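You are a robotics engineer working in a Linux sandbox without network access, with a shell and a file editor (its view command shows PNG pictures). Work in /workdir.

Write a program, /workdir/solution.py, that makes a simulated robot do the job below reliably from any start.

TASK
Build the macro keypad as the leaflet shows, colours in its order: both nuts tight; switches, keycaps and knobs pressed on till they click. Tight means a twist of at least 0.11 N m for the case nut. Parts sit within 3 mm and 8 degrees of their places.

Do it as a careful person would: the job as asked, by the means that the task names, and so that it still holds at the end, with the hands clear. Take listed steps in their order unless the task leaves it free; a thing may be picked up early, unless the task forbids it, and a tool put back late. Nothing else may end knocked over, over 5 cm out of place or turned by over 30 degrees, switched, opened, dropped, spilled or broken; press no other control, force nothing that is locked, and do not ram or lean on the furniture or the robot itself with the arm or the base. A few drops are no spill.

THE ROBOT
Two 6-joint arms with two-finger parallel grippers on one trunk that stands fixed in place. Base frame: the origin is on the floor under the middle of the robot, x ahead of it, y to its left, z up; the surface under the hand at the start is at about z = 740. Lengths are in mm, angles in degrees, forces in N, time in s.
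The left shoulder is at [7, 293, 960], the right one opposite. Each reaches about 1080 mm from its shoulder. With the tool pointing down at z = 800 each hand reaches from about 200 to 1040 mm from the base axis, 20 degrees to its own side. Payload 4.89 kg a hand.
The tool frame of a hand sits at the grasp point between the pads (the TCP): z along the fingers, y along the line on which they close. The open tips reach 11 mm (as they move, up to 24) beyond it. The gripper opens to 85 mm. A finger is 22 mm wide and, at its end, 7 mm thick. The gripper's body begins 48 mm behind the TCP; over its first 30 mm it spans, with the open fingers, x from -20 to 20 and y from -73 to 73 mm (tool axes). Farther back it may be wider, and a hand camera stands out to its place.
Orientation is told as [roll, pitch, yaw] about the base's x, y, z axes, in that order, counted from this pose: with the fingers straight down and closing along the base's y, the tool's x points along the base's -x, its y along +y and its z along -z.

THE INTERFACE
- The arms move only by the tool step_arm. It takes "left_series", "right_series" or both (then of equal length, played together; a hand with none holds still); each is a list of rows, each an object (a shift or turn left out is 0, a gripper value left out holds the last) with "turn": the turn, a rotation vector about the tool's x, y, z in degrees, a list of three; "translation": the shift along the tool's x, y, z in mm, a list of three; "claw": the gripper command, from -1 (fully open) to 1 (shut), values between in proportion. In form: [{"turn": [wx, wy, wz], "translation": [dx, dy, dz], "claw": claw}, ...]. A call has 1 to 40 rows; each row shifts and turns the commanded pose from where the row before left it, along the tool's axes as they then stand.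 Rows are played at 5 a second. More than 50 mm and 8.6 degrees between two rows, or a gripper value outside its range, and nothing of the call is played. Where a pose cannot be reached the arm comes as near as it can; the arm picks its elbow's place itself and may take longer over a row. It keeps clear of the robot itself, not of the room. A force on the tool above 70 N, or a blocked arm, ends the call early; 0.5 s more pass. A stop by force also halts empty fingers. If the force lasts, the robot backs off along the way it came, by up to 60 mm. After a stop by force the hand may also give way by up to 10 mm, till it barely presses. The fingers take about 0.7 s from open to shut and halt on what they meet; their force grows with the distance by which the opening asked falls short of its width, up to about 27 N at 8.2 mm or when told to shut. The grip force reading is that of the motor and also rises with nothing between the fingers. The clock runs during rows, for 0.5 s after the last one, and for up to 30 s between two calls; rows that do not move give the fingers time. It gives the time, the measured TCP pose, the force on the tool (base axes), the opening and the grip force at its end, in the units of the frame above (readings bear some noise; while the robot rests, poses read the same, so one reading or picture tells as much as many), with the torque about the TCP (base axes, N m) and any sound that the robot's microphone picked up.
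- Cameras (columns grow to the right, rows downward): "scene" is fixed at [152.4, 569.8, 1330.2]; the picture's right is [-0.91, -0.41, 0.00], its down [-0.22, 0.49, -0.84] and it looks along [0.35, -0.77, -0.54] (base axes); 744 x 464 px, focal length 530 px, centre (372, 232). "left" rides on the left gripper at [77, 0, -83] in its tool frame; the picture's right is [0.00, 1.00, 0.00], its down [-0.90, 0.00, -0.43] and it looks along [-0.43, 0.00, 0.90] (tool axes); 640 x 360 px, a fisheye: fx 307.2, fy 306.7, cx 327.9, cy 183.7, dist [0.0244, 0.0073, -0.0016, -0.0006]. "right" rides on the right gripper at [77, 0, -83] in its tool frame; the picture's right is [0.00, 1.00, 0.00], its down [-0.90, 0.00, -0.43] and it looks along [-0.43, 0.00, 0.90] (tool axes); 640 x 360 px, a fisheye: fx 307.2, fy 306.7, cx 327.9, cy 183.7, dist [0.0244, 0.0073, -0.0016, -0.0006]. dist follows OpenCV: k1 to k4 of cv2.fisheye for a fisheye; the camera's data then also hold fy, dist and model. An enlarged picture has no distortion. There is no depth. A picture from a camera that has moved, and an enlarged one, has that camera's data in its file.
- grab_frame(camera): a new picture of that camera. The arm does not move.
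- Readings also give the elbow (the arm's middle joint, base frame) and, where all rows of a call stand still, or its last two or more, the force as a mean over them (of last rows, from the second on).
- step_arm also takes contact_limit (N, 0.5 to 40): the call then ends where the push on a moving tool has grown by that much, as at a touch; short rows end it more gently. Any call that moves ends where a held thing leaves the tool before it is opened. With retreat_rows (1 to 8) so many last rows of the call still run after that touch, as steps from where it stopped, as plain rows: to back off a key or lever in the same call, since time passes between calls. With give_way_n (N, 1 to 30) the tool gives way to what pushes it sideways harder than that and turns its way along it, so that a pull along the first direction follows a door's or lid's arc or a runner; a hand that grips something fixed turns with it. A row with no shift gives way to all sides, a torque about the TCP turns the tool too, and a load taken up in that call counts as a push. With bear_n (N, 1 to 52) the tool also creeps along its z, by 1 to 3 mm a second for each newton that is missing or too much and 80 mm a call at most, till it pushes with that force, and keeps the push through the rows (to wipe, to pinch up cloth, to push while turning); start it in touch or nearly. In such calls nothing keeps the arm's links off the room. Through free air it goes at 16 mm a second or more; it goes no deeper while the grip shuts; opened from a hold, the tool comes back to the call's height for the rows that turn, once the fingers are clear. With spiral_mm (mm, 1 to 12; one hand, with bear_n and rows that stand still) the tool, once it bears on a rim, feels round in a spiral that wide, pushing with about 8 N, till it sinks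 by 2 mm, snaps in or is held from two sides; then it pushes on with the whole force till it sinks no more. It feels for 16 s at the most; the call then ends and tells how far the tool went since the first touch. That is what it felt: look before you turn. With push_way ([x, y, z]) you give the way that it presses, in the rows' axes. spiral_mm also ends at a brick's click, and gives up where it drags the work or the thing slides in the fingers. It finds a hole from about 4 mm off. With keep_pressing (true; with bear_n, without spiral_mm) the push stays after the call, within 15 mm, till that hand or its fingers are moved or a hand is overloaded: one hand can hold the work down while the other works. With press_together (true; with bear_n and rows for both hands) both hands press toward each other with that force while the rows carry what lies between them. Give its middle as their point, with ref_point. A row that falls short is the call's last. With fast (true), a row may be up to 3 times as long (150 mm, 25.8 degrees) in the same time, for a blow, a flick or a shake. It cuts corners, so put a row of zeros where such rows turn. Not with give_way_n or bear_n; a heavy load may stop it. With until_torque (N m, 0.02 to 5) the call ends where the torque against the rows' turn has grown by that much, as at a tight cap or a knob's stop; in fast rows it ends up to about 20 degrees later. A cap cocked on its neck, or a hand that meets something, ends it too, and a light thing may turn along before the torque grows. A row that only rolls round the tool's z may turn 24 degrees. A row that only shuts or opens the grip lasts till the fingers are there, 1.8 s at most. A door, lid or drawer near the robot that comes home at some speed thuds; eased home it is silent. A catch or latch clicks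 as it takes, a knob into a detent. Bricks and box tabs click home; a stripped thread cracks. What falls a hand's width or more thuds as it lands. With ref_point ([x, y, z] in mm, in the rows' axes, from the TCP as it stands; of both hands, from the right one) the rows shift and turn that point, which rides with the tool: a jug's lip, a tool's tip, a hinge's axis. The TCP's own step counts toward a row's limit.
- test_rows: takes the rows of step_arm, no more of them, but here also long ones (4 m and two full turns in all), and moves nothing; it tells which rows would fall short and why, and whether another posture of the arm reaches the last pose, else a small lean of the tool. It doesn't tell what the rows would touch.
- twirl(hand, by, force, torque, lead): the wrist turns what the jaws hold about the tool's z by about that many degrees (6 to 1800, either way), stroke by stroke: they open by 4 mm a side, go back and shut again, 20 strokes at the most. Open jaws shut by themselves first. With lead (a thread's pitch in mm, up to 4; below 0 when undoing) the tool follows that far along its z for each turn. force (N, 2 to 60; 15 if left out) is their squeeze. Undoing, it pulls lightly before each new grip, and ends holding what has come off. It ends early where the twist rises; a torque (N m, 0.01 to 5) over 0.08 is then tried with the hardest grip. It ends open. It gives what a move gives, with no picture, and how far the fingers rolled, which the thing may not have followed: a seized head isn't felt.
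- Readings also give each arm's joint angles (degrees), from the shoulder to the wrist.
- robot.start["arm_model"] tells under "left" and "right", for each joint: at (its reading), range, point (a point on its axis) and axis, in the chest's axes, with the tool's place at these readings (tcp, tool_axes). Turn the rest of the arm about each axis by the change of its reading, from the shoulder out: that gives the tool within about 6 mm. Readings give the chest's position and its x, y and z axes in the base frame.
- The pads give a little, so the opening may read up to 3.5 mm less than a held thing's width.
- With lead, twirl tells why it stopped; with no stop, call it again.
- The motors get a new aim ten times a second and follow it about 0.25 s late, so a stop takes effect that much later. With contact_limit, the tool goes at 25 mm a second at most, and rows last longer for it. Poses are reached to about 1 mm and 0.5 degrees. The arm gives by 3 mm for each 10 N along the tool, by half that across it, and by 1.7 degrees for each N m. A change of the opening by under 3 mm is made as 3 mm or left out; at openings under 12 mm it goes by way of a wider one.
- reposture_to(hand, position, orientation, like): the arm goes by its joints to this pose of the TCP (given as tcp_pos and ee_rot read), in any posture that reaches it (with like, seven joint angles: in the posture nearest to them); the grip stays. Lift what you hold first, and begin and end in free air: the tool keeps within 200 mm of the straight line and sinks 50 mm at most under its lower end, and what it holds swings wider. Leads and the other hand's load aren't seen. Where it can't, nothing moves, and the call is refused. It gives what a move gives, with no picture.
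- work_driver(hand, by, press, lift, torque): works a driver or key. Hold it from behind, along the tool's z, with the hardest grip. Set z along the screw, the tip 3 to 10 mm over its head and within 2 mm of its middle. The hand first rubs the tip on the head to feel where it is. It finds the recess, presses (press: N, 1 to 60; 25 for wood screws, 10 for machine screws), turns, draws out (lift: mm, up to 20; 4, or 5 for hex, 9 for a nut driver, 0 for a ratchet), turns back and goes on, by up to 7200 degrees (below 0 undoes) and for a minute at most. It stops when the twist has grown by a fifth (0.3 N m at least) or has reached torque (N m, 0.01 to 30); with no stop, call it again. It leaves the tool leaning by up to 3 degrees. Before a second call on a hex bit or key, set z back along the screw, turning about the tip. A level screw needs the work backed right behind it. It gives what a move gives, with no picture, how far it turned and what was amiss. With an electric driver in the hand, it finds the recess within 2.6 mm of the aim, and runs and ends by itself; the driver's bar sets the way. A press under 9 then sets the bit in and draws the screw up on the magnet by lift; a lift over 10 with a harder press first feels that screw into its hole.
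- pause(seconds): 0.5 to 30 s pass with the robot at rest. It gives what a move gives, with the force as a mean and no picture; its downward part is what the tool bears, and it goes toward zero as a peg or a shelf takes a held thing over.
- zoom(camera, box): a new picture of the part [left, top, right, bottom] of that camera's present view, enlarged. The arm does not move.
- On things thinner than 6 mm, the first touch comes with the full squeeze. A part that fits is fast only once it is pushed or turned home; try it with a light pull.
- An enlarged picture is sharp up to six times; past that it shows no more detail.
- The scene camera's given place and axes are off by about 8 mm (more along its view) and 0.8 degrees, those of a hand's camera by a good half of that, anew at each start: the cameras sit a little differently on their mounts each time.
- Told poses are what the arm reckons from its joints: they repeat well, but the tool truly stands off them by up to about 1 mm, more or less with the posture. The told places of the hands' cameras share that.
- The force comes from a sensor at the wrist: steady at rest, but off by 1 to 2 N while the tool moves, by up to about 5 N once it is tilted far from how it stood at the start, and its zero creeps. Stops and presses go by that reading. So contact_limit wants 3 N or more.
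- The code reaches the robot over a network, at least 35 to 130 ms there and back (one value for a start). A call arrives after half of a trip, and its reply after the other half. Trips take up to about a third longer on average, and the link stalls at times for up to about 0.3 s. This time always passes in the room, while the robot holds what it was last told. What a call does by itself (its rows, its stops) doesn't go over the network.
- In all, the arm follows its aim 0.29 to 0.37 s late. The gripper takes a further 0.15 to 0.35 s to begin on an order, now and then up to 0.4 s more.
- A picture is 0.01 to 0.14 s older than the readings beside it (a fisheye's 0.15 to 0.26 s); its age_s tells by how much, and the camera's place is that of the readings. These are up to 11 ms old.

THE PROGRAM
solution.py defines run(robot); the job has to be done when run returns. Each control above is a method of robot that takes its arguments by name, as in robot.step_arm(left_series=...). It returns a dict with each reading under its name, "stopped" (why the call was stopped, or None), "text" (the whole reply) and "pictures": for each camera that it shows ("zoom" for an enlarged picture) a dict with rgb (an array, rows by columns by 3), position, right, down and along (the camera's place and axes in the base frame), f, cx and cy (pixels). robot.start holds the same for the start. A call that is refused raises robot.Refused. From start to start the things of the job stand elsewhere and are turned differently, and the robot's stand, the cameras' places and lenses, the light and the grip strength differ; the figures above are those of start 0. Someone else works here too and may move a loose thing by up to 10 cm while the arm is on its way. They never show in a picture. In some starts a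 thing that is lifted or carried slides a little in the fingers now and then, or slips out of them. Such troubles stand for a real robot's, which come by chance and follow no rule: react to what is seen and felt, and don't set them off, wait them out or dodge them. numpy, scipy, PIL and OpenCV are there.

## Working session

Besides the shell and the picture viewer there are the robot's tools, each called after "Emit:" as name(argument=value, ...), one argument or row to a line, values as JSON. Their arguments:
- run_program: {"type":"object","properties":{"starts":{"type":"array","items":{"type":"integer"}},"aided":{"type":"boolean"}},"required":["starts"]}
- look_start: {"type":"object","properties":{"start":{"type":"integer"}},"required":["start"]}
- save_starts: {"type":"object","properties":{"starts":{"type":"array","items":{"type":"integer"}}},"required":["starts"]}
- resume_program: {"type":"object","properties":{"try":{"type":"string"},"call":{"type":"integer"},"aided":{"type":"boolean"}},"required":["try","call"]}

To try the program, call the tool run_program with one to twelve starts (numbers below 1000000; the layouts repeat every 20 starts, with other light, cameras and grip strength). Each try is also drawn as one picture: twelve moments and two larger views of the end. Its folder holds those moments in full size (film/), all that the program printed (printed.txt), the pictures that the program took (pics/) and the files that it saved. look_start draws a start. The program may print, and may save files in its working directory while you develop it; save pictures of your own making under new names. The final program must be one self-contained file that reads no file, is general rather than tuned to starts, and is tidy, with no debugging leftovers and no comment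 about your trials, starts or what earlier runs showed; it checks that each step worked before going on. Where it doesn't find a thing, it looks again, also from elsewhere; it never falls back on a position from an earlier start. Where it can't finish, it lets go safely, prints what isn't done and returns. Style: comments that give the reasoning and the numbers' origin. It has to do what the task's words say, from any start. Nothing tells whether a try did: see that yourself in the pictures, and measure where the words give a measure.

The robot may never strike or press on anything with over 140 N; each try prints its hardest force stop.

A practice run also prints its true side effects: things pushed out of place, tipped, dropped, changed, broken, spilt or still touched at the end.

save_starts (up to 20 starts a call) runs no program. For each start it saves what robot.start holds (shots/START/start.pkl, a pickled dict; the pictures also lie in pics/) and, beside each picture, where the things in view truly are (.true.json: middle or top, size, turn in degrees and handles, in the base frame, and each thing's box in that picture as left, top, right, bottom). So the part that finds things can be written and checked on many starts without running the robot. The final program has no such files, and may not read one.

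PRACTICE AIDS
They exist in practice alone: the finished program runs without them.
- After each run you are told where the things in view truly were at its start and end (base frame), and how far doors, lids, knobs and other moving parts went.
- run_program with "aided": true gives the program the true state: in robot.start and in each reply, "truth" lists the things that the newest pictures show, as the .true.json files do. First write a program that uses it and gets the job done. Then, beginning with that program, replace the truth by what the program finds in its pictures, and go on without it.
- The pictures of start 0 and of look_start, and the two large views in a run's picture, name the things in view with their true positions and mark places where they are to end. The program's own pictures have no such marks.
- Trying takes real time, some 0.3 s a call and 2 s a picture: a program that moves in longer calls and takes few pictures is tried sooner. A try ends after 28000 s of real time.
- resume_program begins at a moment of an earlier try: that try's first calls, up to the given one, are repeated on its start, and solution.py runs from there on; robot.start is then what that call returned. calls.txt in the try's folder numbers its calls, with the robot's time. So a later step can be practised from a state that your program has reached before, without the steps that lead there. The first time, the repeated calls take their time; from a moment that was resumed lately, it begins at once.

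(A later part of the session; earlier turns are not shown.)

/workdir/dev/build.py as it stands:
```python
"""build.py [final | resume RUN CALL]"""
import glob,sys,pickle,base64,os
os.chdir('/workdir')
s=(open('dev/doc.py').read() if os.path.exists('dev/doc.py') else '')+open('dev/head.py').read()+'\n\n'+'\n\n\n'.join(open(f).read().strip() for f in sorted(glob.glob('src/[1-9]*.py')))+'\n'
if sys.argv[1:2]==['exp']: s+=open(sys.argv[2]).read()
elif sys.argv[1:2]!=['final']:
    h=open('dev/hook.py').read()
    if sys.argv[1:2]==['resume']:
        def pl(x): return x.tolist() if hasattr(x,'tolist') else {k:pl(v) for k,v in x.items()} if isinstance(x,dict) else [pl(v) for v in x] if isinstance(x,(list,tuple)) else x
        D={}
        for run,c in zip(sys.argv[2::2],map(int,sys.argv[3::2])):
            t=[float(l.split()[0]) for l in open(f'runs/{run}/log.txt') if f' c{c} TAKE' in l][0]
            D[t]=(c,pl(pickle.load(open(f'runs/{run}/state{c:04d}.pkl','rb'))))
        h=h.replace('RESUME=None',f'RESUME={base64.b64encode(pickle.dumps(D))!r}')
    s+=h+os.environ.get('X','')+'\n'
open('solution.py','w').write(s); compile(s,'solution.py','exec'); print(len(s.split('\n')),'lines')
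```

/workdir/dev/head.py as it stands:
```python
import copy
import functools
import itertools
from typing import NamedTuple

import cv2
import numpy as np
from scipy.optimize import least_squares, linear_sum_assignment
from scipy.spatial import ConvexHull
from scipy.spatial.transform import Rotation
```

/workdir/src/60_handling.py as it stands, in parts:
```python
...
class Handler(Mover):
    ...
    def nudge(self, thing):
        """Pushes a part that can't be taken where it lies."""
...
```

```bash
cd /workdir; for r in 032_start37 033_start34 034_start35; do echo == $r; grep -vE "keypad q|fit (board|plate)" runs/$r/log.txt | cut -c1-150 | head -42; done
```

```text
== 032_start37
     0 c151 RESUME 264.2 [264.0, 308.0, 200.0]
   283 c173    fit battery [678.9 154.6 748.2] y20.3 t0.0 q0.68 d [0.03 0.02 0.  ]
   283 c173    fit weight [ 741.4 -349.8  748.2] y0.2 t0.0 q0.00 d [0. 0. 0.]
   283 c173    fit weight [ 554.7 -100.8  763.6] y-0.6 t0.0 q0.41 d [-0.16 -0.05  1.4 ]
   283 c173 survey [ 556.  -145.3  748.2] y0.0 t0.0 {'boa': 1, 'pla': 1, 'bat': 1, 'wei': 1, 'kno': 2, 'nut': 2, 'blu': 1, 'gre': 1, 'swi': 6, 'ora': 
   320 c176 leaflet ['red', 'orange', 'yellow', 'green', 'blue', 'white']
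   320 c176 TAKE weight
   327 c180    fit weight [ 556.4 -100.4  773.6] y179.1 t180.0 q0.66 d [ 1.76  0.4  10.  ]
   327 c180   pick weight right [ 550.2 -100.3  784.9] y-0.2 t21.0 w 56.0 gap 4 risk 4.2
   339 c182    feel left 0.6 F [0.2 0.3 0.5] off [-0.41 -0.84] 
   341 c183 TROUBLE the fingers closed to 0 mm at the weight
   367 c208    fit battery [679.9 155.  744.7] y20.4 t1.0 q0.47 d [ 0.26  0.44 -3.5 ]
   367 c208    fit weight [ 453.6 -438.3  748.2] y0.4 t0.0 q0.00 d [0. 0. 0.]
   367 c208    fit weight [ 558.8 -102.3  753.4] y-0.1 t0.0 q0.49 d [ 1.64  0.12 -8.8 ]
   367 c208    fit weight [ 558.9 -101.1  753.4] y-0.2 t0.0 q0.50 d [  2.42  -0.78 -20.2 ]
   367 c208 survey [ 557.  -146.3  748.2] y0.1 t0.0 {'boa': 1, 'pla': 1, 'bat': 1, 'wei': 1, 'kno': 2, 'nut': 2, 'blu': 1, 'swi': 5, 'ora': 1, 'whi': 
   367 c208 TAKE weight
   401 c212    fit weight [ 557.2 -101.   765.3] y-26.5 t176.6 q0.68 d [-1.65  0.15 11.92]
   401 c212 FINISH OFF weight
   401 c213    seat_error weight q0.88 d [ 0.17 -0.26 -0.39] rot [ 0.22  0.   -0.02]
   408 c215 END built 1 real 257
== 033_start34
     0 c174 RESUME 308.4 [264.0, 308.0, 200.0]
   328 c196    fit battery [ 536.4 -141.7  758.2] y0.0 t180.0 q0.63 d [ 0.05  0.01 10.  ]
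   328 c196 survey [609.3 -96.3 748.2] y0.3 t0.0 {'boa': 1, 'pla': 1, 'bat': 1, 'kno': 2, 'nut': 2, 'gre': 1, 'blu': 1, 'red': 1, 'swi': 6, 'yel': 1, 
   366 c199 leaflet ['red', 'orange', 'yellow', 'green', 'blue', 'white']
   366 c199 TAKE battery
   374 c203    fit battery [ 534.9 -141.8  758.2] y7.1 t180.0 q0.71 d [-1.52 -0.12 -0.  ]
   374 c203   pick battery right [ 530.8 -142.1  772.3] y4.2 t21.0 w 46.0 gap 4 risk 3.1
   386 c205    feel left -0.0 F [ 0.1 -0.5  1.8] off [ 0.   -0.19] 
   390 c207    picked w 45.9
   390 c207   set down battery [471.  -92.4 756.9] y90.0 t95.0 tool [471.  -78.6 762.3] y90.0 t64.0
   396 c209    feel left 0.1 F [-0.3  5.5 -5.1] off [ 0.13 -0.13]  at [-138.49    4.67   16.67] r 90
   398 c210    feel left 0.2 F [ 0.1  5.3 -5.5] off [-0.14  0.07]  at [-138.27    4.67    8.67] r 90
   408 c216    fit battery [471.2 -90.9 756.3] y89.8 t90.2 q0.71 d [ 0.19  1.34 -0.53]
   408 c216   pick battery right [ 471.2 -105.9  770.5] y89.8 t35.0 w 46.0 gap 4 risk 3.4
   419 c218    feel left -0.0 F [ 0.  -2.3  1.9] off [0.2  0.03] 
   423 c220    picked w 45.9
   423 c220   set down battery [ 471.1 -140.2  747.1] y90.0 t27.2 tool [ 471.1 -134.2  766.9] y90.0 t28.0
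   428 c222    feel left -1.0 F [ 0.1  2.6 -2.3] off [0.28 0.05]  at [-138.47  -43.42    5.93] r 90
   430 c223    feel left -0.1 F [0.1 2.6 0.5] off [-0.19 -0.15]  at [-138.67  -43.49   -1.35] r 90
   436 c229    fit battery [ 471.1 -144.2  740.2] y90.1 t0.0 q0.65 d [ 0.25 -5.43 -0.  ]
   436 c229   pick battery right [ 471.1 -144.2  765. ] y90.1 t0.0 w 46 gap 4 risk 3.4
   442 c231    feel left -0.9 F [0.1 0.6 0. ] off [0.49 0.29] 
   445 c233    picked w 45.9
   450 c236    check_hold battery q0.83 d [-0.01  0.05 -0.  ] rot [ 0.02 -1.14 -0.12]
   450 c236    check_hold battery q0.85 d [ 0.22 -0.   -0.31] rot [ 0.01 -0.89 -0.13]
   454 c238    feel left 0.1 F [ 0.8  0.4 -0.4] off [-0.07  0.51]  at [ -0.13 -45.56  19.52] r 0
   455 c239    feel left 0.4 F [-0.1 -0.2  1.8] off [0.13 0.51]  at [  0.07 -45.52  13.22] r 0
   458 c242    seat_error battery q0.83 d [-0.14 -0.28 -0.23] rot [ 0.13 -0.88 -0.12]
   465 c245 END built 2 real 195
== 034_start35
     0 c114 RESUME 199.8 [264.0, 308.0, 200.0]
   220 c136    fit battery [749.1 287.9 748.2] y129.9 t0.0 q0.61 d [ 0.01 -0.02 -0.  ]
   220 c136    fit weight [497.   47.9 758.2] y175.5 t180.0 q0.60 d [ 0.01 -0.02 10.  ]
   220 c136 survey [557.9   3.3 748.2] y0.0 t0.0 {'boa': 1, 'pla': 1, 'bat': 1, 'wei': 1, 'kno': 2, 'nut': 2, 'blu': 1, 'ora': 1, 'red': 1, 'swi': 6, 
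   257 c139 leaflet ['red', 'orange', 'yellow', 'green', 'blue', 'white']
   257 c139 TAKE weight
   266 c143    fit weight [496.9  47.7 758.2] y-90.0 t180.0 q0.73 d [-0.06 -0.2  -0.  ]
   266 c143   pick weight right [487.8  47.4 770.4] y1.8 t28.0 w 56.0 gap 4 risk 3.2
   278 c145    feel left 1.2 F [-0.4 -1.3  1.5] off [-0.28 -0.04] 
   282 c147    picked w 56.0
   282 c147   set down weight [362.8 -13.2 754.8] y0.0 t88.0 tool [376.3 -13.2 763.9] y0.0 t64.0
   289 c149    feel left 0.4 F [ 0.  -0.9 -0.1] off [-0.72  0.46]  at [-195.08  -16.81   15.34] r 0
   291 c150    feel left -0.0 F [ 0.2 -0.6  2.5] off [-0.58  0.46]  at [-195.5   -16.79    6.93] r 0
   301 c156    fit weight [360.7 -13.7 755.1] y-179.8 t84.9 q0.56 d [-1.76 -0.05 -0.04]
   301 c156   pick weight right [347.8 -13.7 770.2] y0.1 t7.0 w 56.0 gap 4 risk 3.2
   310 c158    feel left -0.2 F [ 0.  -1.9  1.3] off [-0.36 -0.12] 
   314 c160    picked w 56.0
   314 c160   set down weight [343.4  63.1 743.5] y-90.0 t13.9 tool [343.4  73.  760.7] y90.0 t64.0
   320 c162    feel left -0.0 F [ 0.  -0.4 -2.2] off [-0.13 -0.46]  at [-214.84   59.99    3.39] r 90
   322 c163    feel left 1.5 F [-0.2 -0.3  0.3] off [-2.07 -0.35] stop at [-214.75   60.46   -2.49] r 90
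   330 c169    fit weight [343.4  62.  740.2] y89.3 t0.0 q0.62 d [ 0.28 -1.97 -0.  ]
   330 c169   pick weight right [343.4  62.  763.2] y89.3 t0.0 w 56 gap 4 risk 3.2
   335 c171    feel left -0.1 F [ 0.5 -1.   0.8] off [0.38 0.2 ] 
   339 c173    picked w 56.0
   342 c174    ! step_arm stopped in row 12 (right hand): the held thing left the tool; the commanded pose is now the measured one 
   343 c175 TROUBLE the weight left the fingers
   364 c198    fit battery [749.1 287.8 748.2] y130.3 t0.0 q0.64 d [-0.02 -0.02  0.  ]
   364 c198    fit weight [497.7  52.9 748.2] y43.0 t0.0 q0.57 d [ 0.04 -0.05  0.  ]
   364 c198 survey [557.8   3.1 748.2] y-0.1 t0.0 {'boa': 1, 'pla': 1, 'bat': 1, 'wei': 1, 'kno': 2, 'nut': 2, 'blu': 1, 'gre': 1, 'ora': 1, 'swi': 6,
   364 c198 TAKE weight
   398 c202    fit weight [497.3  52.4 748.2] y43.4 t0.0 q0.74 d [-0.38 -0.49 -0.  ]
   398 c202   pick weight right [495.3  54.6 772.4] y-46.6 t0.0 w 30.0 gap 4 risk 4.0
   411 c204    feel left -0.0 F [-0.2 -1.4  1.3] off [0.38 0.19] 
   414 c206    picked w 30.1
   414 c206   set down weight [628.6  17.5 750.1] y-180.0 t4.0 tool [628.6  16.6 774.5] y90.0 t4.0
   422 c208    feel left 0.7 F [ 0.  -0.6 -0.5] off [ 0.18 -0.1 ]  at [70.69 14.73 10.58] r 90
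   425 c210    feel left 3.6 F [-1.1 -1.  -0.2] off [-0.3 -0.3] stop at [70.45 14.56  5.18] r 90
   433 c216    fit weight [628.8  17.2 748.2] y-0.2 t0.0 q0.73 d [ 0.55 -0.3  -0.  ]
   433 c216   pick weight right [628.8  17.2 771.2] y-0.2 t0.0 w 56 gap 4 risk 3.1
   438 c218    feel left 0.0 F [-0.7 -1.1  1.1] off [ 0.09 -0.06] 
   442 c220    picked w 56.0
   443 c223    check_hold weight q0.82 d [ 0.43 -0.31  0.  ] rot [ 0.09 -0.22  0.47]
```

```bash
cd /workdir
grep -l -i crack runs/*/log.txt | head -3; python dev/build.py; du -sh runs; df -h /workdir | tail -1
```

```text
2170 lines
4.9G	runs
/dev/vda        252G  6.7G   75G   9% /
```

Emit:
run_program(
  starts=[63,71,54,55,36,57,59],
)

```text
start 63: the program ran to its end; ended at 1579 s after 682 calls; force stops 0; side effects: none; picture: runs/035_start63/film.png
truly, at the start (base frame, mm): brass weight middle [785.0, -10.0, 753.0], turned 176.0 degrees; battery pack middle [870.0, 227.0, 753.0], turned -111.0 degrees; circuit board middle [801.0, -47.0, 769.0], turned -90.0 degrees; switch plate middle [879.0, -47.0, 752.0], turned -90.0 degrees; case nut middle [874.0, -201.0, 756.0], turned -33.0 degrees; case nut middle [880.0, -363.0, 756.0], turned -99.0 degrees; keypad switch middle [711.0, 267.0, 757.0], turned 130.0 degrees; keypad switch middle [681.0, 117.0, 757.0], turned -10.0 degrees; keypad switch middle [715.0, 117.0, 757.0], turned 141.0 degrees; keypad switch middle [625.0, 244.0, 757.0], turned -26.0 degrees; keypad switch middle [585.0, 124.0, 749.0], turned 51.0 degrees; keypad switch middle [625.0, 175.0, 757.0], turned 151.0 degrees; red blank keycap middle [619.0, -109.0, 754.0], turned -23.0 degrees; orange blank keycap middle [466.0, -267.0, 746.0], turned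 -131.0 degrees; yellow blank keycap middle [651.0, -175.0, 754.0], turned 130.0 degrees; green blank keycap middle [625.0, -343.0, 754.0], turned -127.0 degrees
truly, at the end (base frame, mm): brass weight middle [708.0, 0.0, 758.0], turned -90.0 degrees; battery pack middle [708.0, -90.0, 758.0], turned -91.0 degrees; circuit board middle [709.0, -45.0, 774.0], turned -90.0 degrees; switch plate middle [709.0, -45.0, 769.0], turned -90.0 degrees; case nut middle [717.0, 62.0, 781.0], turned -22.0 degrees; case nut middle [716.0, -154.0, 781.0], turned -92.0 degrees; keypad switch middle [709.0, -41.0, 774.0], turned 0.0 degrees; keypad switch middle [709.0, 16.0, 774.0], turned -91.0 degrees; keypad switch middle [709.0, 35.0, 774.0], turned 179.0 degrees; keypad switch middle [709.0, -22.0, 774.0], turned -90.0 degrees; keypad switch middle [709.0, -3.0, 774.0], turned -90.0 degrees; keypad switch middle [709.0, -60.0, 774.0], turned 0.0 degrees; red blank keycap middle [709.0, 35.0, 786.0], turned -91.0 degrees; orange blank keycap middle [709.0, 16.0, 786.0], turned 89.0 degrees; yellow blank keycap middle [709.0, -3.0, 786.0], turned 0.0 degrees; green blank keycap middle [709.0, -22.0, 786.0], turned -6.0 degrees
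plate, attempt 1: the plate left the fingers
switch, attempt 1: the fingers closed to 4 mm at the switch
switch, attempt 2: the fingers closed to 3 mm at the switch
green cap, attempt 1: the green cap left the fingers
built 20 sim 1579.0

start 71: the program ran to its end; ended at 1380 s after 554 calls; force stops 0; side effects: none; picture: runs/035_start71/film.png
truly, at the start (base frame, mm): brass weight middle [804.0, 191.0, 753.0], turned -9.0 degrees; battery pack middle [784.0, 320.0, 753.0], turned 180.0 degrees; circuit board middle [848.0, 192.0, 767.0], turned -96.0 degrees; switch plate middle [879.0, 3.0, 752.0], turned -90.0 degrees; case nut middle [822.0, -158.0, 756.0], turned -80.0 degrees; case nut middle [771.0, -319.0, 756.0], turned -101.0 degrees; keypad switch middle [622.0, 119.0, 757.0], turned -99.0 degrees; keypad switch middle [635.0, 300.0, 757.0], turned 137.0 degrees; keypad switch middle [694.0, 199.0, 757.0], turned 28.0 degrees; keypad switch middle [535.0, 114.0, 749.0], turned 51.0 degrees; keypad switch middle [565.0, 180.0, 749.0], turned -75.0 degrees; keypad switch middle [690.0, 251.0, 757.0], turned 29.0 degrees; red blank keycap middle [465.0, -89.0, 746.0], turned 18.0 degrees; orange blank keycap middle [658.0, -239.0, 754.0], turned -93.0 degrees; yellow blank keycap middle [585.0, -203.0, 746.0], turned -169.0 degrees; green blank keycap middle [641.0, -188.0, 754.0], turned 89.0 degrees
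truly, at the end (base frame, mm): brass weight middle [710.0, 49.0, 758.0], turned -90.0 degrees; battery pack middle [710.0, -40.0, 758.0], turned -89.0 degrees; circuit board middle [710.0, 5.0, 774.0], turned -90.0 degrees; switch plate middle [709.0, 5.0, 769.0], turned -90.0 degrees; case nut middle [718.0, 112.0, 781.0], turned -67.0 degrees; case nut middle [717.0, -104.0, 781.0], turned -56.0 degrees; keypad switch middle [710.0, 85.0, 774.0], turned 0.0 degrees; keypad switch middle [710.0, 47.0, 774.0], turned 90.0 degrees; keypad switch middle [710.0, 28.0, 774.0], turned -90.0 degrees; keypad switch middle [710.0, 66.0, 774.0], turned -91.0 degrees; keypad switch middle [710.0, 9.0, 774.0], turned -180.0 degrees; keypad switch middle [709.0, -10.0, 774.0], turned -90.0 degrees; red blank keycap middle [710.0, 85.0, 786.0], turned 0.0 degrees; orange blank keycap middle [710.0, 66.0, 786.0], turned 179.0 degrees; yellow blank keycap middle [710.0, 47.0, 786.0], turned 90.0 degrees; green blank keycap middle [710.0, 28.0, 786.0], turned 0.0 degrees
nut, attempt 1: the nut doesn't get tight
built 20 sim 1379.5

start 54: the program ran to its end; ended at 1019 s after 398 calls; force stops 0; side effects: mp key yellow is still touched; picture: runs/035_start54/film.png
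truly, at the start (base frame, mm): brass weight middle [714.0, 84.0, 753.0], turned -140.0 degrees; battery pack middle [775.0, 228.0, 753.0], turned -48.0 degrees; circuit board middle [754.0, -102.0, 768.0], turned -71.0 degrees; switch plate middle [779.0, -97.0, 752.0], turned -90.0 degrees; case nut middle [711.0, -276.0, 756.0], turned 99.0 degrees; case nut middle [876.0, -357.0, 748.0], turned 10.0 degrees; keypad switch middle [421.0, 231.0, 749.0], turned 160.0 degrees; keypad switch middle [393.0, 113.0, 749.0], turned 131.0 degrees; keypad switch middle [601.0, 76.0, 757.0], turned -178.0 degrees; keypad switch middle [532.0, 113.0, 757.0], turned 50.0 degrees; keypad switch middle [505.0, 29.0, 748.0], turned 95.0 degrees; keypad switch middle [529.0, 195.0, 757.0], turned -127.0 degrees; red blank keycap middle [476.0, -287.0, 746.0], turned -20.0 degrees; orange blank keycap middle [504.0, -385.0, 746.0], turned -102.0 degrees; yellow blank keycap middle [379.0, -412.0, 746.0], turned -4.0 degrees; green blank keycap middle [533.0, -289.0, 754.0], turned 64.0 degrees
truly, at the end (base frame, mm): brass weight middle [608.0, -52.0, 758.0], turned -90.0 degrees; battery pack middle [609.0, -142.0, 758.0], turned -90.0 degrees; circuit board middle [608.0, -97.0, 774.0], turned -90.0 degrees; switch plate middle [608.0, -97.0, 769.0], turned -90.0 degrees; case nut middle [617.0, 11.0, 781.0], turned 78.0 degrees; case nut middle [616.0, -205.0, 781.0], turned -20.0 degrees; keypad switch middle [608.0, -55.0, 774.0], turned 90.0 degrees; keypad switch middle [608.0, -93.0, 774.0], turned 90.0 degrees; keypad switch middle [608.0, -17.0, 774.0], turned -91.0 degrees; keypad switch middle [608.0, -36.0, 774.0], turned -90.0 degrees; keypad switch middle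 [608.0, -112.0, 774.0], turned 90.0 degrees; keypad switch middle [608.0, -74.0, 774.0], turned 180.0 degrees; red blank keycap middle [608.0, -17.0, 786.0], turned 90.0 degrees; orange blank keycap middle [608.0, -36.0, 786.0], turned 0.0 degrees; green blank keycap middle [534.0, -289.0, 754.0], turned 64.0 degrees; blue blank keycap middle [557.0, -251.0, 754.0], turned 163.0 degrees
yellow cap, attempt 1: the keypad isn't where it was
yellow cap, attempt 2: step_arm was refused: the rows must be a list of 1 to 40 entries
yellow cap, attempt 3: step_arm was refused: the rows must be a list of 1 to 40 entries
yellow cap, attempt 4: step_arm was refused: the rows must be a list of 1 to 40 entries
yellow cap, attempt 5: step_arm was refused: the rows must be a list of 1 to 40 entries
yellow cap, attempt 6: step_arm was refused: the rows must be a list of 1 to 40 entries
yellow cap, attempt 7: step_arm was refused: the rows must be a list of 1 to 40 entries
yellow cap, attempt 8: step_arm was refused: the rows must be a list of 1 to 40 entries
yellow cap, attempt 9: step_arm was refused: the rows must be a list of 1 to 40 entries
yellow cap, attempt 10: step_arm was refused: the rows must be a list of 1 to 40 entries
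Stopped because step_arm was refused: the rows must be a list of 1 to 40 entries. Not built in: yellow cap, green cap, blue cap, white cap, knob, knob.
step_arm was refused: the rows must be a list of 1 to 40 entries
built 14 sim 1019.2

start 55: the program ran to its end; ended at 1174 s after 495 calls; force stops 0; side effects: none; picture: runs/035_start55/film.png
truly, at the start (base frame, mm): brass weight middle [638.0, 208.0, 753.0], turned 92.0 degrees; battery pack middle [749.0, 288.0, 753.0], turned 40.0 degrees; circuit board middle [653.0, 99.0, 769.0], turned 90.0 degrees; switch plate middle [725.0, -27.0, 752.0], turned -103.0 degrees; case nut middle [635.0, -149.0, 756.0], turned 67.0 degrees; case nut middle [667.0, -233.0, 756.0], turned -97.0 degrees; keypad switch middle [458.0, 283.0, 749.0], turned -180.0 degrees; keypad switch middle [562.0, 156.0, 757.0], turned 66.0 degrees; keypad switch middle [429.0, 172.0, 749.0], turned 179.0 degrees; keypad switch middle [484.0, 249.0, 757.0], turned 73.0 degrees; keypad switch middle [527.0, 161.0, 757.0], turned -173.0 degrees; keypad switch middle [503.0, 116.0, 757.0], turned 57.0 degrees; red blank keycap middle [515.0, -276.0, 754.0], turned 78.0 degrees; orange blank keycap middle [408.0, -184.0, 746.0], turned -161.0 degrees; yellow blank keycap middle [459.0, -238.0, 750.0], turned 78.0 degrees; green blank keycap middle [499.0, -82.0, 754.0], turned 177.0 degrees
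truly, at the end (base frame, mm): brass weight middle [558.0, 49.0, 758.0], turned 90.0 degrees; battery pack middle [560.0, -42.0, 758.0], turned -90.0 degrees; circuit board middle [560.0, 4.0, 774.0], turned -90.0 degrees; switch plate middle [559.0, 3.0, 769.0], turned -89.0 degrees; case nut middle [566.0, 111.0, 781.0], turned 66.0 degrees; case nut middle [568.0, -105.0, 781.0], turned -132.0 degrees; keypad switch middle [559.0, 64.0, 774.0], turned 90.0 degrees; keypad switch middle [559.0, 7.0, 774.0], turned -89.0 degrees; keypad switch middle [559.0, 26.0, 774.0], turned 91.0 degrees; keypad switch middle [559.0, -12.0, 774.0], turned 0.0 degrees; keypad switch middle [559.0, 45.0, 774.0], turned 90.0 degrees; keypad switch middle [558.0, 84.0, 774.0], turned -180.0 degrees; red blank keycap middle [558.0, 84.0, 786.0], turned -180.0 degrees; orange blank keycap middle [559.0, 64.0, 786.0], turned 90.0 degrees; yellow blank keycap middle [559.0, 45.0, 786.0], turned 1.0 degrees; green blank keycap middle [559.0, 26.0, 786.0], turned 90.0 degrees
built 20 sim 1174.4

start 36: the program ran to its end; ended at 1325 s after 576 calls; force stops 0; side effects: none; picture: runs/035_start36/film.png
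truly, at the start (base frame, mm): brass weight middle [795.0, 21.0, 753.0], turned 179.0 degrees; battery pack middle [806.0, 160.0, 753.0], turned 71.0 degrees; circuit board middle [801.0, 65.0, 769.0], turned -90.0 degrees; switch plate middle [879.0, -147.0, 752.0], turned -90.0 degrees; case nut middle [929.0, -291.0, 749.0], turned -91.0 degrees; case nut middle [885.0, -412.0, 756.0], turned -114.0 degrees; keypad switch middle [630.0, 109.0, 757.0], turned 49.0 degrees; keypad switch middle [548.0, -64.0, 749.0], turned 141.0 degrees; keypad switch middle [516.0, -14.0, 749.0], turned 28.0 degrees; keypad switch middle [639.0, -54.0, 757.0], turned -52.0 degrees; keypad switch middle [478.0, 22.0, 749.0], turned -172.0 degrees; keypad switch middle [589.0, 187.0, 749.0], turned -166.0 degrees; red blank keycap middle [597.0, -363.0, 746.0], turned -115.0 degrees; orange blank keycap middle [737.0, -382.0, 754.0], turned -27.0 degrees; yellow blank keycap middle [590.0, -416.0, 746.0], turned 84.0 degrees; green blank keycap middle [660.0, -445.0, 754.0], turned 155.0 degrees
truly, at the end (base frame, mm): brass weight middle [709.0, -101.0, 758.0], turned -90.0 degrees; circuit board middle [709.0, -146.0, 774.0], turned -90.0 degrees; switch plate middle [709.0, -146.0, 769.0], turned -91.0 degrees; case nut middle [716.0, -254.0, 781.0], turned 164.0 degrees; case nut middle [718.0, -38.0, 781.0], turned -119.0 degrees; keypad switch middle [709.0, -123.0, 774.0], turned -91.0 degrees; keypad switch middle [710.0, -104.0, 774.0], turned -1.0 degrees; keypad switch middle [710.0, -84.0, 774.0], turned -90.0 degrees; keypad switch middle [710.0, -65.0, 774.0], turned -1.0 degrees; keypad switch middle [709.0, -142.0, 774.0], turned 89.0 degrees; keypad switch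 middle [709.0, -161.0, 774.0], turned 89.0 degrees; red blank keycap middle [710.0, -65.0, 786.0], turned -1.0 degrees; orange blank keycap middle [710.0, -84.0, 786.0], turned -90.0 degrees; yellow blank keycap middle [710.0, -104.0, 786.0], turned -1.0 degrees; green blank keycap middle [709.0, -123.0, 786.0], turned 89.0 degrees; blue blank keycap middle [709.0, -142.0, 786.0], turned 90.0 degrees
built 20 sim 1324.7

start 57: the program ran to its end; ended at 1882 s after 819 calls; force stops 0; side effects: none; picture: runs/035_start57/film.png
truly, at the start (base frame, mm): brass weight middle [695.0, -30.0, 753.0], turned 83.0 degrees; battery pack middle [682.0, 153.0, 753.0], turned -70.0 degrees; circuit board middle [669.0, 27.0, 766.0], turned -74.0 degrees; switch plate middle [740.0, -200.0, 752.0], turned -87.0 degrees; case nut middle [747.0, -367.0, 756.0], turned -45.0 degrees; case nut middle [740.0, -476.0, 756.0], turned -11.0 degrees; keypad switch middle [430.0, 109.0, 749.0], turned -38.0 degrees; keypad switch middle [486.0, 8.0, 757.0], turned 2.0 degrees; keypad switch middle [458.0, 49.0, 749.0], turned -5.0 degrees; keypad switch middle [544.0, 79.0, 757.0], turned -53.0 degrees; keypad switch middle [457.0, -38.0, 749.0], turned -15.0 degrees; keypad switch middle [507.0, 132.0, 757.0], turned 0.0 degrees; red blank keycap middle [464.0, -354.0, 753.0], turned -50.0 degrees; orange blank keycap middle [456.0, -404.0, 746.0], turned 161.0 degrees; yellow blank keycap middle [457.0, -458.0, 750.0], turned -63.0 degrees; green blank keycap middle [509.0, -451.0, 754.0], turned 53.0 degrees
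truly, at the end (base frame, mm): brass weight middle [559.0, -102.0, 758.0], turned 90.0 degrees; battery pack middle [559.0, -191.0, 758.0], turned -90.0 degrees; circuit board middle [559.0, -146.0, 774.0], turned -90.0 degrees; switch plate middle [559.0, -146.0, 769.0], turned -90.0 degrees; case nut middle [567.0, -39.0, 781.0], turned -28.0 degrees; case nut middle [567.0, -255.0, 781.0], turned -10.0 degrees; keypad switch middle [559.0, -142.0, 774.0], turned -90.0 degrees; keypad switch middle [559.0, -66.0, 774.0], turned 90.0 degrees; keypad switch middle [559.0, -123.0, 774.0], turned -90.0 degrees; keypad switch middle [559.0, -85.0, 774.0], turned 180.0 degrees; keypad switch middle [559.0, -104.0, 774.0], turned -90.0 degrees; keypad switch middle [559.0, -161.0, 774.0], turned 0.0 degrees; red blank keycap middle [559.0, -66.0, 786.0], turned 0.0 degrees; orange blank keycap middle [559.0, -85.0, 786.0], turned 90.0 degrees; yellow blank keycap middle [559.0, -104.0, 786.0], turned 180.0 degrees; green blank keycap middle [559.0, -123.0, 786.0], turned 0.0 degrees
weight, attempt 1: the fingers closed to 0 mm at the board
battery, attempt 1: the battery left the fingers
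battery, attempt 2: the fingers touched something on their way to the battery
battery, attempt 3: the fingers touched something on their way to the battery
switch, attempt 1: the switch left the fingers
switch, attempt 2: the switch left the fingers
orange cap, attempt 1: the fingers touched something on their way to the orange cap
orange cap, attempt 2: the fingers touched something on their way to the orange cap
built 20 sim 1882.1

start 59: the program ran to its end; ended at 1388 s after 586 calls; force stops 0; side effects: none; picture: runs/035_start59/film.png
truly, at the start (base frame, mm): brass weight middle [644.0, 15.0, 753.0], turned 175.0 degrees; battery pack middle [675.0, 303.0, 753.0], turned -30.0 degrees; circuit board middle [651.0, 53.0, 769.0], turned -90.0 degrees; switch plate middle [729.0, 53.0, 752.0], turned -90.0 degrees; case nut middle [732.0, -149.0, 756.0], turned 131.0 degrees; case nut middle [831.0, -224.0, 748.0], turned -171.0 degrees; keypad switch middle [477.0, 284.0, 757.0], turned 106.0 degrees; keypad switch middle [470.0, 199.0, 757.0], turned 146.0 degrees; keypad switch middle [346.0, 164.0, 749.0], turned 8.0 degrees; keypad switch middle [575.0, 211.0, 757.0], turned 75.0 degrees; keypad switch middle [478.0, 353.0, 757.0], turned 163.0 degrees; keypad switch middle [516.0, 262.0, 757.0], turned -92.0 degrees; red blank keycap middle [479.0, -218.0, 754.0], turned -56.0 degrees; orange blank keycap middle [483.0, -61.0, 754.0], turned -100.0 degrees; yellow blank keycap middle [561.0, -255.0, 754.0], turned 144.0 degrees; green blank keycap middle [569.0, -152.0, 754.0], turned 34.0 degrees
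truly, at the end (base frame, mm): brass weight middle [558.0, 98.0, 758.0], turned -90.0 degrees; battery pack middle [559.0, 9.0, 758.0], turned -90.0 degrees; circuit board middle [559.0, 54.0, 774.0], turned -90.0 degrees; switch plate middle [559.0, 54.0, 769.0], turned -90.0 degrees; case nut middle [566.0, 162.0, 781.0], turned 138.0 degrees; case nut middle [567.0, -54.0, 781.0], turned 176.0 degrees; keypad switch middle [559.0, 58.0, 774.0], turned 0.0 degrees; keypad switch middle [559.0, 77.0, 774.0], turned 91.0 degrees; keypad switch middle [559.0, 39.0, 774.0], turned -90.0 degrees; keypad switch middle [558.0, 115.0, 774.0], turned -180.0 degrees; keypad switch middle [558.0, 134.0, 774.0], turned 90.0 degrees; keypad switch middle [559.0, 96.0, 774.0], turned 180.0 degrees; red blank keycap middle [558.0, 134.0, 786.0], turned 0.0 degrees; orange blank keycap middle [559.0, 115.0, 786.0], turned -179.0 degrees; yellow blank keycap middle [559.0, 96.0, 786.0], turned 91.0 degrees; green blank keycap middle [559.0, 77.0, 786.0], turned -90.0 degrees
weight, attempt 1: the weight isn't where it was
plate, attempt 1: the plate isn't where it was
red cap, attempt 1: the red cap left the fingers
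built 20 sim 1388.1
```

```bash
cd /workdir; grep -n -B12 -A22 "keypad isn't" runs/035_start54/log.txt | cut -c1-190; echo; grep -B14 -A16 "doesn't get tight" runs/035_start71/log.txt | cut -c1-200
```

```text
211-   932 c349    feel left 0.9 F [0.1 0.3 0.1] off [-0.15  0.18] stop at [ 0.1 60.8 33. ] r 90
212-   934 c350    ! step_arm None heard: snap 
213-   934 c350    press 22 sank 1.3 F [-4.7 -3.2 22.2]
214-   938 c353    keypad q0.77 d [ 0.22 -0.03] [608.8 -95.8 748.2] y-0.1 t0.0
215-   938 c353    seat_error cap q0.74 d [-0.07 -0.09  0.12] rot [-0.65 -0.21  0.02]
216-   941 c355    keypad q0.66 d [ 0.04 -0.47] [608.8 -96.3 748.2] y-0.1 t0.0
217-   941 c355 TAKE yellow cap
218-   952 c360    fit cap [ 378.5 -412.2  740.2] y-3.5 t0.0 s1.74 d [-1.09  0.78 -0.  ] 1.6s
219-   952 c360   pick yellow cap left [ 378.3 -414.7  766.1] y-93.5 t0.0 w 18 gap 4 risk 11.1
220-   958 c362    feel left 0.2 F [ 1.  -0.8  0.3] off [-0.48 -0.36] 
221-   961 c364    picked w 17.7
222-   962 c366    keypad q0.00 d [0. 0.] [608.8 -95.8 748.2] y-0.1 t0.0
223:   962 c366 TROUBLE the keypad isn't where it was
224-   963 c367   set down yellow cap [ 393.5 -156.9  740.2] y30.0 t0.0 tool [ 394.6 -158.6  766.4] y-60.0 t0.0
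225-   967 c368 TROUBLE step_arm was refused: the rows must be a list of 1 to 40 entries
226-   968 c369   set down yellow cap [ 393.5 -156.9  740.2] y30.0 t0.0 tool [ 394.6 -158.6  766.4] y-60.0 t0.0
227-   972 c370 TROUBLE step_arm was refused: the rows must be a list of 1 to 40 entries
228-   973 c371   set down yellow cap [ 393.5 -156.9  740.2] y30.0 t0.0 tool [ 394.6 -158.6  766.4] y-60.0 t0.0
229-   977 c372 TROUBLE step_arm was refused: the rows must be a list of 1 to 40 entries
230-   978 c373   set down yellow cap [ 393.5 -156.9  740.2] y30.0 t0.0 tool [ 394.6 -158.6  766.4] y-60.0 t0.0
231-   982 c374 TROUBLE step_arm was refused: the rows must be a list of 1 to 40 entries
232-   983 c375   set down yellow cap [ 393.5 -156.9  740.2] y30.0 t0.0 tool [ 394.6 -158.6  766.4] y-60.0 t0.0
233-   987 c376 TROUBLE step_arm was refused: the rows must be a list of 1 to 40 entries
234-   988 c377   set down yellow cap [ 393.5 -156.9  740.2] y30.0 t0.0 tool [ 394.6 -158.6  766.4] y-60.0 t0.0
235-   992 c378 TROUBLE step_arm was refused: the rows must be a list of 1 to 40 entries
236-   994 c379   set down yellow cap [ 393.5 -156.9  740.2] y30.0 t0.0 tool [ 394.6 -158.6  766.4] y-60.0 t0.0
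237-   997 c380 TROUBLE step_arm was refused: the rows must be a list of 1 to 40 entries
238-   998 c381   set down yellow cap [ 393.5 -156.9  740.2] y30.0 t0.0 tool [ 394.6 -158.6  766.4] y-60.0 t0.0
239-  1002 c382 TROUBLE step_arm was refused: the rows must be a list of 1 to 40 entries
240-  1003 c383   set down yellow cap [ 393.5 -156.9  740.2] y30.0 t0.0 tool [ 394.6 -158.6  766.4] y-60.0 t0.0
241-  1007 c384 TROUBLE step_arm was refused: the rows must be a list of 1 to 40 entries
242-  1008 c385   set down yellow cap [ 393.5 -156.9  740.2] y30.0 t0.0 tool [ 394.6 -158.6  766.4] y-60.0 t0.0
243-  1013 c386 TROUBLE step_arm was refused: the rows must be a list of 1 to 40 entries
244-  1019 c388 END built 14 real 1548

   300 c163    fit nut [ 771.1 -319.1  748.2] y-3.5 t0.0 s1.50 d [-0.77 -0.25  0.  ] 1.1s
   300 c163   pick nut right [ 771.1 -319.1  780.6] y26.5 t0.0 w 17.8 gap 4 risk 3.1
   306 c165    feel left 0.4 F [0.1 0.2 0.2] off [ 0.1  -0.42] 
   309 c167    picked w 18.0
   313 c169    keypad q0.78 d [-0.02  0.44] [707.8   4.2 748.2] y0.0 t0.0
   313 c170    check_hold nut q0.82 d [ 0.37 -0.04  0.  ] rot [-0.14 -0.26 -0.01]
   313 c170    check_hold nut q0.83 d [-0.12 -0.05  0.77] rot [-0.14  0.04 -0.01]
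   316 c171    feel left 0.4 F [-0.2  0.2 -0.1] off [0.62 0.35]  at [  8.78 108.11  37.6 ] r 30
   317 c172    feel left 2.0 F [-1.9 -0.7 -2.4] off [0.52 0.52] stop at [  8.75 107.83  31.5 ] r 30
   338 c173    ! twirl the grip shut on nothing 150.0
   340 c174    ! twirl the jaws are shut, and hold nothing 0.0
   342 c175    ! twirl the jaws are shut, and hold nothing 0.0
   345 c176    ! twirl the jaws are shut, and hold nothing 0.0
   347 c177    ! twirl the jaws are shut, and hold nothing 0.0
   347 c177 TROUBLE the nut doesn't get tight
   372 c201 survey [708.6   4.6 748.2] y-0.0 t0.0 {'nut': 2, 'blu': 1, 'gre': 1, 'kno': 2, 'ora': 1, 'red': 1, 'yel': 1, 'swi': 6, 'whi': 1}
   372 c201 TAKE nut
   406 c205    fit nut [ 822.  -157.8  748.2] y-3.7 t0.0 s1.74 d [-0.65 -0.13  0.  ] 0.9s
   406 c205   pick nut right [ 822.  -157.8  780.6] y-3.7 t0.0 w 17.8 gap 4 risk 3.0
   412 c207    feel left 0.1 F [-0.1  0.  -0.3] off [-0.38  0.18] 
   416 c209    picked w 17.1
   419 c211    keypad q0.77 d [-0.76  0.13] [707.9   4.7 748.2] y-0.0 t0.0
   419 c212    check_hold nut q0.83 d [ 0.17 -0.03  0.  ] rot [-0.02  0.03 -0.02]
   419 c212    check_hold nut q0.83 d [-0.03 -0.03  0.29] rot [-0.02  0.09 -0.03]
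   422 c213    feel left 0.1 F [ 0.5  0.2 -0.1] off [-0.54  0.3 ]  at [  7.76 107.45  37.3 ] r 30
   423 c214    feel left 1.4 F [-0.8 -0.6  2.2] off [-0.36  0.18]  at [  7.84 107.57  30.9 ] r 30
   486 c215    ! twirl None 1050.0
   547 c216    ! twirl None 900.0
   582 c217    ! twirl the twist at the wrist rose to the torque asked for 228.0
   583 c219    keypad q0.71 d [0.74 0.44] [709.1   5.1 748.2] y0.2 t0.0
   583 c219    seat_error nut q0.83 d [ 0.28 -0.29 -0.52] rot [-0.12  0.51 -0.11]
```

```bash
cd /workdir; awk '/TAKE green/{f=1} /TAKE blue/{f=0} f' runs/035_start63/log.txt | cut -c1-170; grep -B4 "closed to" runs/035_start63/log.txt | cut -c1-170; echo 57; grep -B3 -E "TROUBLE" runs/035_start57/log.txt | cut -c1-170; grep -A6 NUDGE runs/035*/log.txt | cut -c1-200
```

```text
  1268 c513 TAKE green cap
  1273 c517    fit cap [ 625.5 -342.4  748.2] y52.9 t0.0 s1.66 d [-0.67  0.16  0.  ] 1.8s
  1273 c517   pick green cap right [ 623.5 -340.9  774.1] y-37.1 t0.0 w 18 gap 4 risk 3.2
  1279 c519    feel left 0.2 F [0.3 0.3 0.3] off [0.11 0.33] 
  1282 c521    picked w 17.6
  1288 c523    keypad q0.64 d [-0.    0.84] [708.3 -44.8 748.2] y-0.4 t0.0
  1288 c524    check_hold cap q0.76 d [2.93 0.34 0.  ] rot [ 0.04 -0.47  0.06]
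  1288 c524    check_hold cap q0.64 d [ 5.77 -0.02 -4.57] rot [-0.08 -0.34  0.09]
  1292 c526 TROUBLE the green cap left the fingers
  1317 c550 survey [708.7 -45.4 748.2] y-0.4 t0.0 {'gre': 1, 'kno': 2, 'blu': 1, 'whi': 1}
  1317 c550 TAKE green cap
  1352 c554    fit cap [708.5 -22.1 780.2] y84.6 t0.0 s1.54 d [-0.52  0.38 -0.  ] 6.2s
  1352 c554 FINISH OFF green cap
  1352 c555    keypad q0.70 d [-0.28  0.51] [708.5 -44.9 748.2] y-0.2 t0.0
  1352 c555    seat_error cap q0.68 d [-0.19 -0.12  1.47] rot [-0.38  1.02 -2.94]
  1366 c558    feel left 1.7 F [-0.1  0.   0.8] off [-0.47 -0.18] stop
  1368 c559    ! step_arm None heard: snap 
  1368 c559    press 22 sank 1.3 F [-5.3 -2.7 22. ]
  1371 c562    keypad q0.65 d [ 0.36 -0.55] [708.9 -45.5 748.2] y-0.1 t0.0
  1371 c562    seat_error cap q0.73 d [-0.04  0.16 -0.02] rot [ 0.66  0.23 -3.08]
  1373 c564    keypad q0.65 d [-0.38 -0.09] [708.5 -45.6 748.2] y-0.3 t0.0
   952 c350 TAKE switch
   957 c354    fit switch [624.6 176.  748.2] y61.8 t0.0 s1.53 d [-1.05 -0.28  0.  ] 3.8s
   957 c354   pick switch left [626.8 174.8 782.5] y-28.2 t0.0 w 14 gap 4 risk 3.8
   964 c356    feel left -0.1 F [0.5 0.2 1.1] off [ 0.42 -0.14] 
   965 c357 TROUBLE the fingers closed to 4 mm at the switch
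--
   991 c382 TAKE switch
  1030 c387    fit switch [711.5 267.6 748.2] y-50.1 t0.0 s1.54 d [-0.78 -0.7  -0.  ] 3.7s
  1030 c387   pick switch left [713.1 265.7 782.5] y-50.1 t0.0 w 14 gap 4 risk 4.0
  1037 c389    feel left -0.2 F [0.  0.3 0.7] off [-0.36 -0.11] 
  1039 c390 TROUBLE the fingers closed to 3 mm at the switch
57
    76 c45    fit board [670.7  27.1 756.2] y16.0 t6.6 q0.59 d [ 0.49 -0.77 -0.68]
    76 c45   pick board right [679.2 -16.6 793.5] y16.0 t6.6 w 6 gap 4 risk 4.3
    90 c47    feel left 0.0 F [ 0.3 -0.2 -0.2] off [-0.37  0.29] 
    91 c48 TROUBLE the fingers closed to 0 mm at the board
--
   266 c134    feel left -0.0 F [ 0.3 -0.3  0.1] off [-0.18  0.7 ] 
   270 c136    picked w 46.1
   274 c137    ! step_arm stopped in row 12 (left hand): the held thing left the tool; the commanded pose is now the measured one 
   274 c138 TROUBLE the battery left the fingers
--
   331 c165    fit battery [ 624.5 -207.9  748.2] y4.8 t0.0 q0.70 d [-0.71 -0.24  0.  ]
   331 c165   pick battery right [ 619.5 -208.3  773. ] y4.8 t0.0 w 46 gap 4 risk 5.7
   337 c168    feel left 5.2 F [0.3 0.5 0.6] off [0.38 0.13] stop
   337 c168 TROUBLE the fingers touched something on their way to the battery
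--
   400 c197    fit battery [ 624.6 -207.7  748.2] y4.8 t0.0 q0.67 d [-0.13  0.28  0.  ]
   400 c197   pick battery right [ 629.6 -207.3  773. ] y4.8 t0.0 w 46 gap 4 risk 8.8
   406 c200    feel left 5.0 F [0.5 0.6 0.6] off [-0.65 -0.21] stop
   406 c200 TROUBLE the fingers touched something on their way to the battery
--
  1114 c423    feel left -0.3 F [-0.1  0.5  0.1] off [0.23 0.41] 
  1117 c425    picked w 13.9
  1119 c426    ! step_arm stopped in row 8 (right hand): the held thing left the tool; the commanded pose is now the measured one 
  1120 c427 TROUBLE the switch left the fingers
--
  1178 c454   pick switch right [510.3 132.3 782.5] y0.2 t0.0 w 14 gap 4 risk 3.9
  1186 c456    feel left 0.8 F [-0.2  1.3 -1. ] off [ 0.47 -0.6 ] 
  1188 c458    ! step_arm stopped in row 5 (right hand): the held thing left the tool; the commanded pose is now the measured one 
  1189 c459 TROUBLE the switch left the fingers
--
  1448 c585    fit cap [ 456.8 -404.7  740.2] y71.2 t0.0 s1.69 d [-0.64  0.07 -0.  ] 1.9s
  1448 c585   pick orange cap right [ 454.5 -403.8  766.1] y-18.8 t0.0 w 18 gap 2 risk 7.6
  1455 c588    feel left 6.0 F [0.9 0.1 0.5] off [ 0.55 -0.78] stop
  1455 c588 TROUBLE the fingers touched something on their way to the orange cap
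--
  1515 c616    fit cap [ 456.8 -404.6  740.2] y71.2 t0.0 s1.64 d [-0.54 -0.08  0.  ] 1.7s
  1515 c616   pick orange cap right [ 454.4 -403.8  766.1] y-18.8 t0.0 w 18 gap 2 risk 22.3
  1522 c619    feel left 6.1 F [0.6 0.2 0. ] off [ 0.53 -0.66] stop
  1522 c619 TROUBLE the fingers touched something on their way to the orange cap
runs/035_start59/log.txt:    78 c43   NUDGE weight [ 542.7 -260.5  741.4] y90.0 t14.9 ('right', [ 581.7 -261.8  774.5] y-0.0 t0.0, array([-15.,   0.,   0.]))
runs/035_start59/log.txt-    88 c45    feel left 0.3 F [-0.4  0.7  0.5] off [0.36 0.39] 
runs/035_start59/log.txt-    98 c51    fit weight [ 528.1 -260.3  741.4] y90.0 t14.9 q0.00 d [0. 0. 0.]
runs/035_start59/log.txt-    98 c51 TROUBLE the weight isn't where it was
runs/035_start59/log.txt-   120 c74    fit board [652.9  53.7 758. ] y0.2 t0.3 q0.50 d [-0.99 -1.23  4.84]
runs/035_start59/log.txt-   120 c74    fit plate [731.   53.7 748.2] y0.1 t0.0 q0.48 d [-0.45  0.52  0.  ]
runs/035_start59/log.txt-   120 c74    fit battery [676.9 303.4 748.2] y59.5 t0.0 q0.56 d [ 0.03 -0.01  0.  ]
--
runs/035_start59/log.txt:   324 c174   NUDGE plate [748.6  49.4 757. ] y16.6 t82.0 ('left', [732.3  54.8 779.7] y-15.0 t0.0, array([14.49, -3.88,  0.  ]))
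runs/035_start59/log.txt-   341 c176    feel left 0.2 F [0.9 0.8 1. ] off [-0.24  0.27] 
runs/035_start59/log.txt-   350 c184    fit plate [754.5  47.9 757. ] y16.6 t82.0 q0.00 d [0. 0. 0.]
runs/035_start59/log.txt-   350 c184 TROUBLE the plate isn't where it was
runs/035_start59/log.txt-   381 c207    fit plate [713.6  78.1 748.2] y-0.2 t0.0 q0.41 d [-0.51  0.37  0.  ]
runs/035_start59/log.txt-   381 c207    fit plate [584.5 -13.6 760.1] y0.1 t73.2 q0.31 d [-15.47   9.99  -2.06]
runs/035_start59/log.txt-   381 c207    fit plate [754.5  47.9 757. ] y16.6 t82.0 q0.00 d [0. 0. 0.]
--
runs/035_start63/log.txt:   348 c190   NUDGE plate [764.1 -45.8 753.5] y0.2 t15.2 ('right', [763.   85.3 779.6] y90.0 t0.0, array([ -0., -15.,   0.]))
runs/035_start63/log.txt-   362 c192    feel left 0.5 F [ 0.6 -0.5  0. ] off [-0.58  0.15] 
runs/035_start63/log.txt-   376 c200    fit plate [761.9 -60.7 752.8] y-0.1 t13.9 q0.61 d [-1.81  0.11 -0.69]
runs/035_start63/log.txt-   376 c200   pick plate right [746.4 -66.4 778. ] y179.9 t57.9 w 5 gap 4 risk 14.3
runs/035_start63/log.txt-   390 c202    feel left -0.2 F [ 0.5  0.8 -1.6] off [-0.02  0.34] 
runs/035_start63/log.txt-   393 c204    picked w 4.8
runs/035_start63/log.txt-   393 c204   set down plate [553.5 -60.9 740.5] y-180.0 t0.0 tool [562.4 -55.2 768.4] y0.0 t44.0
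```

```bash
cd /workdir; export OMP_NUM_THREADS=1 OPENBLAS_NUM_THREADS=1; sed -n '1,/c51 TROUBLE/p' runs/035_start59/log.txt | cut -c1-150; grep -B8 -A1 "NUDGE plate" runs/035_start59/log.txt | cut -c1-150;  python dev/ev.py 400 035_59:43,174 035_57:165,585 035_63:354
```

```text
    10 c9 calibrate left 0.94 [ 1.89 -0.88  4.85] [1.15 1.03 0.81]
    15 c14 calibrate right 0.8 [-2.87 -5.63  9.78] [1.11 1.03 0.86]
    34 c36    fit board [652.4  52.9 758.3] y0.3 t1.4 q0.51 d [0.1  0.81 5.15]
    34 c36    fit plate [730.2  53.4 748.2] y0.1 t0.0 q0.53 d [0.17 0.21 0.  ]
    34 c36    fit battery [676.2 303.6 748.2] y59.6 t0.0 q0.62 d [-0.01  0.04  0.  ]
    34 c36    fit weight [ 544.9 -258.1  748.2] y90.0 t0.0 q0.34 d [-0.84 -1.19  0.  ]
    34 c36    fit weight [558.2  97.2 762.2] y-0.1 t0.0 q0.00 d [0. 0. 0.]
    34 c36 survey [558.6  53.2 748.2] y0.2 t0.0 {'boa': 1, 'pla': 1, 'bat': 1, 'wei': 1, 'nut': 2, 'kno': 2, 'gre': 1, 'swi': 6, 'ora': 1, 'red': 1, '
    72 c39 leaflet ['red', 'orange', 'yellow', 'green', 'blue', 'white']
    72 c39 TAKE weight
    78 c43    fit weight [ 542.7 -260.5  741.4] y90.0 t14.9 q0.42 d [-2.16 -2.44 -6.76]
    78 c43   NUDGE weight [ 542.7 -260.5  741.4] y90.0 t14.9 ('right', [ 581.7 -261.8  774.5] y-0.0 t0.0, array([-15.,   0.,   0.]))
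    88 c45    feel left 0.3 F [-0.4  0.7  0.5] off [0.36 0.39] 
    98 c51    fit weight [ 528.1 -260.3  741.4] y90.0 t14.9 q0.00 d [0. 0. 0.]
    98 c51 TROUBLE the weight isn't where it was
   308 c159    keypad q0.64 d [-0.04  0.42] [558.4  53.5 748.2] y0.0 t0.0
   308 c161    check_hold board q0.69 d [-0.21 -0.19  0.  ] rot [-0.14 -0.01  0.01]
   308 c161    check_hold board q0.70 d [-0.27 -0.18  0.11] rot [-0.13 -0.08  0.03]
   311 c163    feel left 0.2 F [ 0.4  0.2 -0.5] off [0.23 0.21]  at [ 0.15 -0.19 37.42] l 0
   315 c164    feel left -0.2 F [ 0.   0.1 -0.1] off [0.13 0.71]  at [ 0.36 -0.63 15.6 ] l 0
   318 c168    seat_error board q0.75 d [-0.3  -0.04  0.56] rot [-0.18 -0.66 -0.11]
   318 c168 TAKE plate
   324 c174    fit plate [748.6  49.4 757. ] y16.6 t82.0 q0.40 d [17.74 -3.96  8.76]
   324 c174   NUDGE plate [748.6  49.4 757. ] y16.6 t82.0 ('left', [732.3  54.8 779.7] y-15.0 t0.0, array([14.49, -3.88,  0.  ]))
   341 c176    feel left 0.2 F [0.9 0.8 1. ] off [-0.24  0.27] 
```

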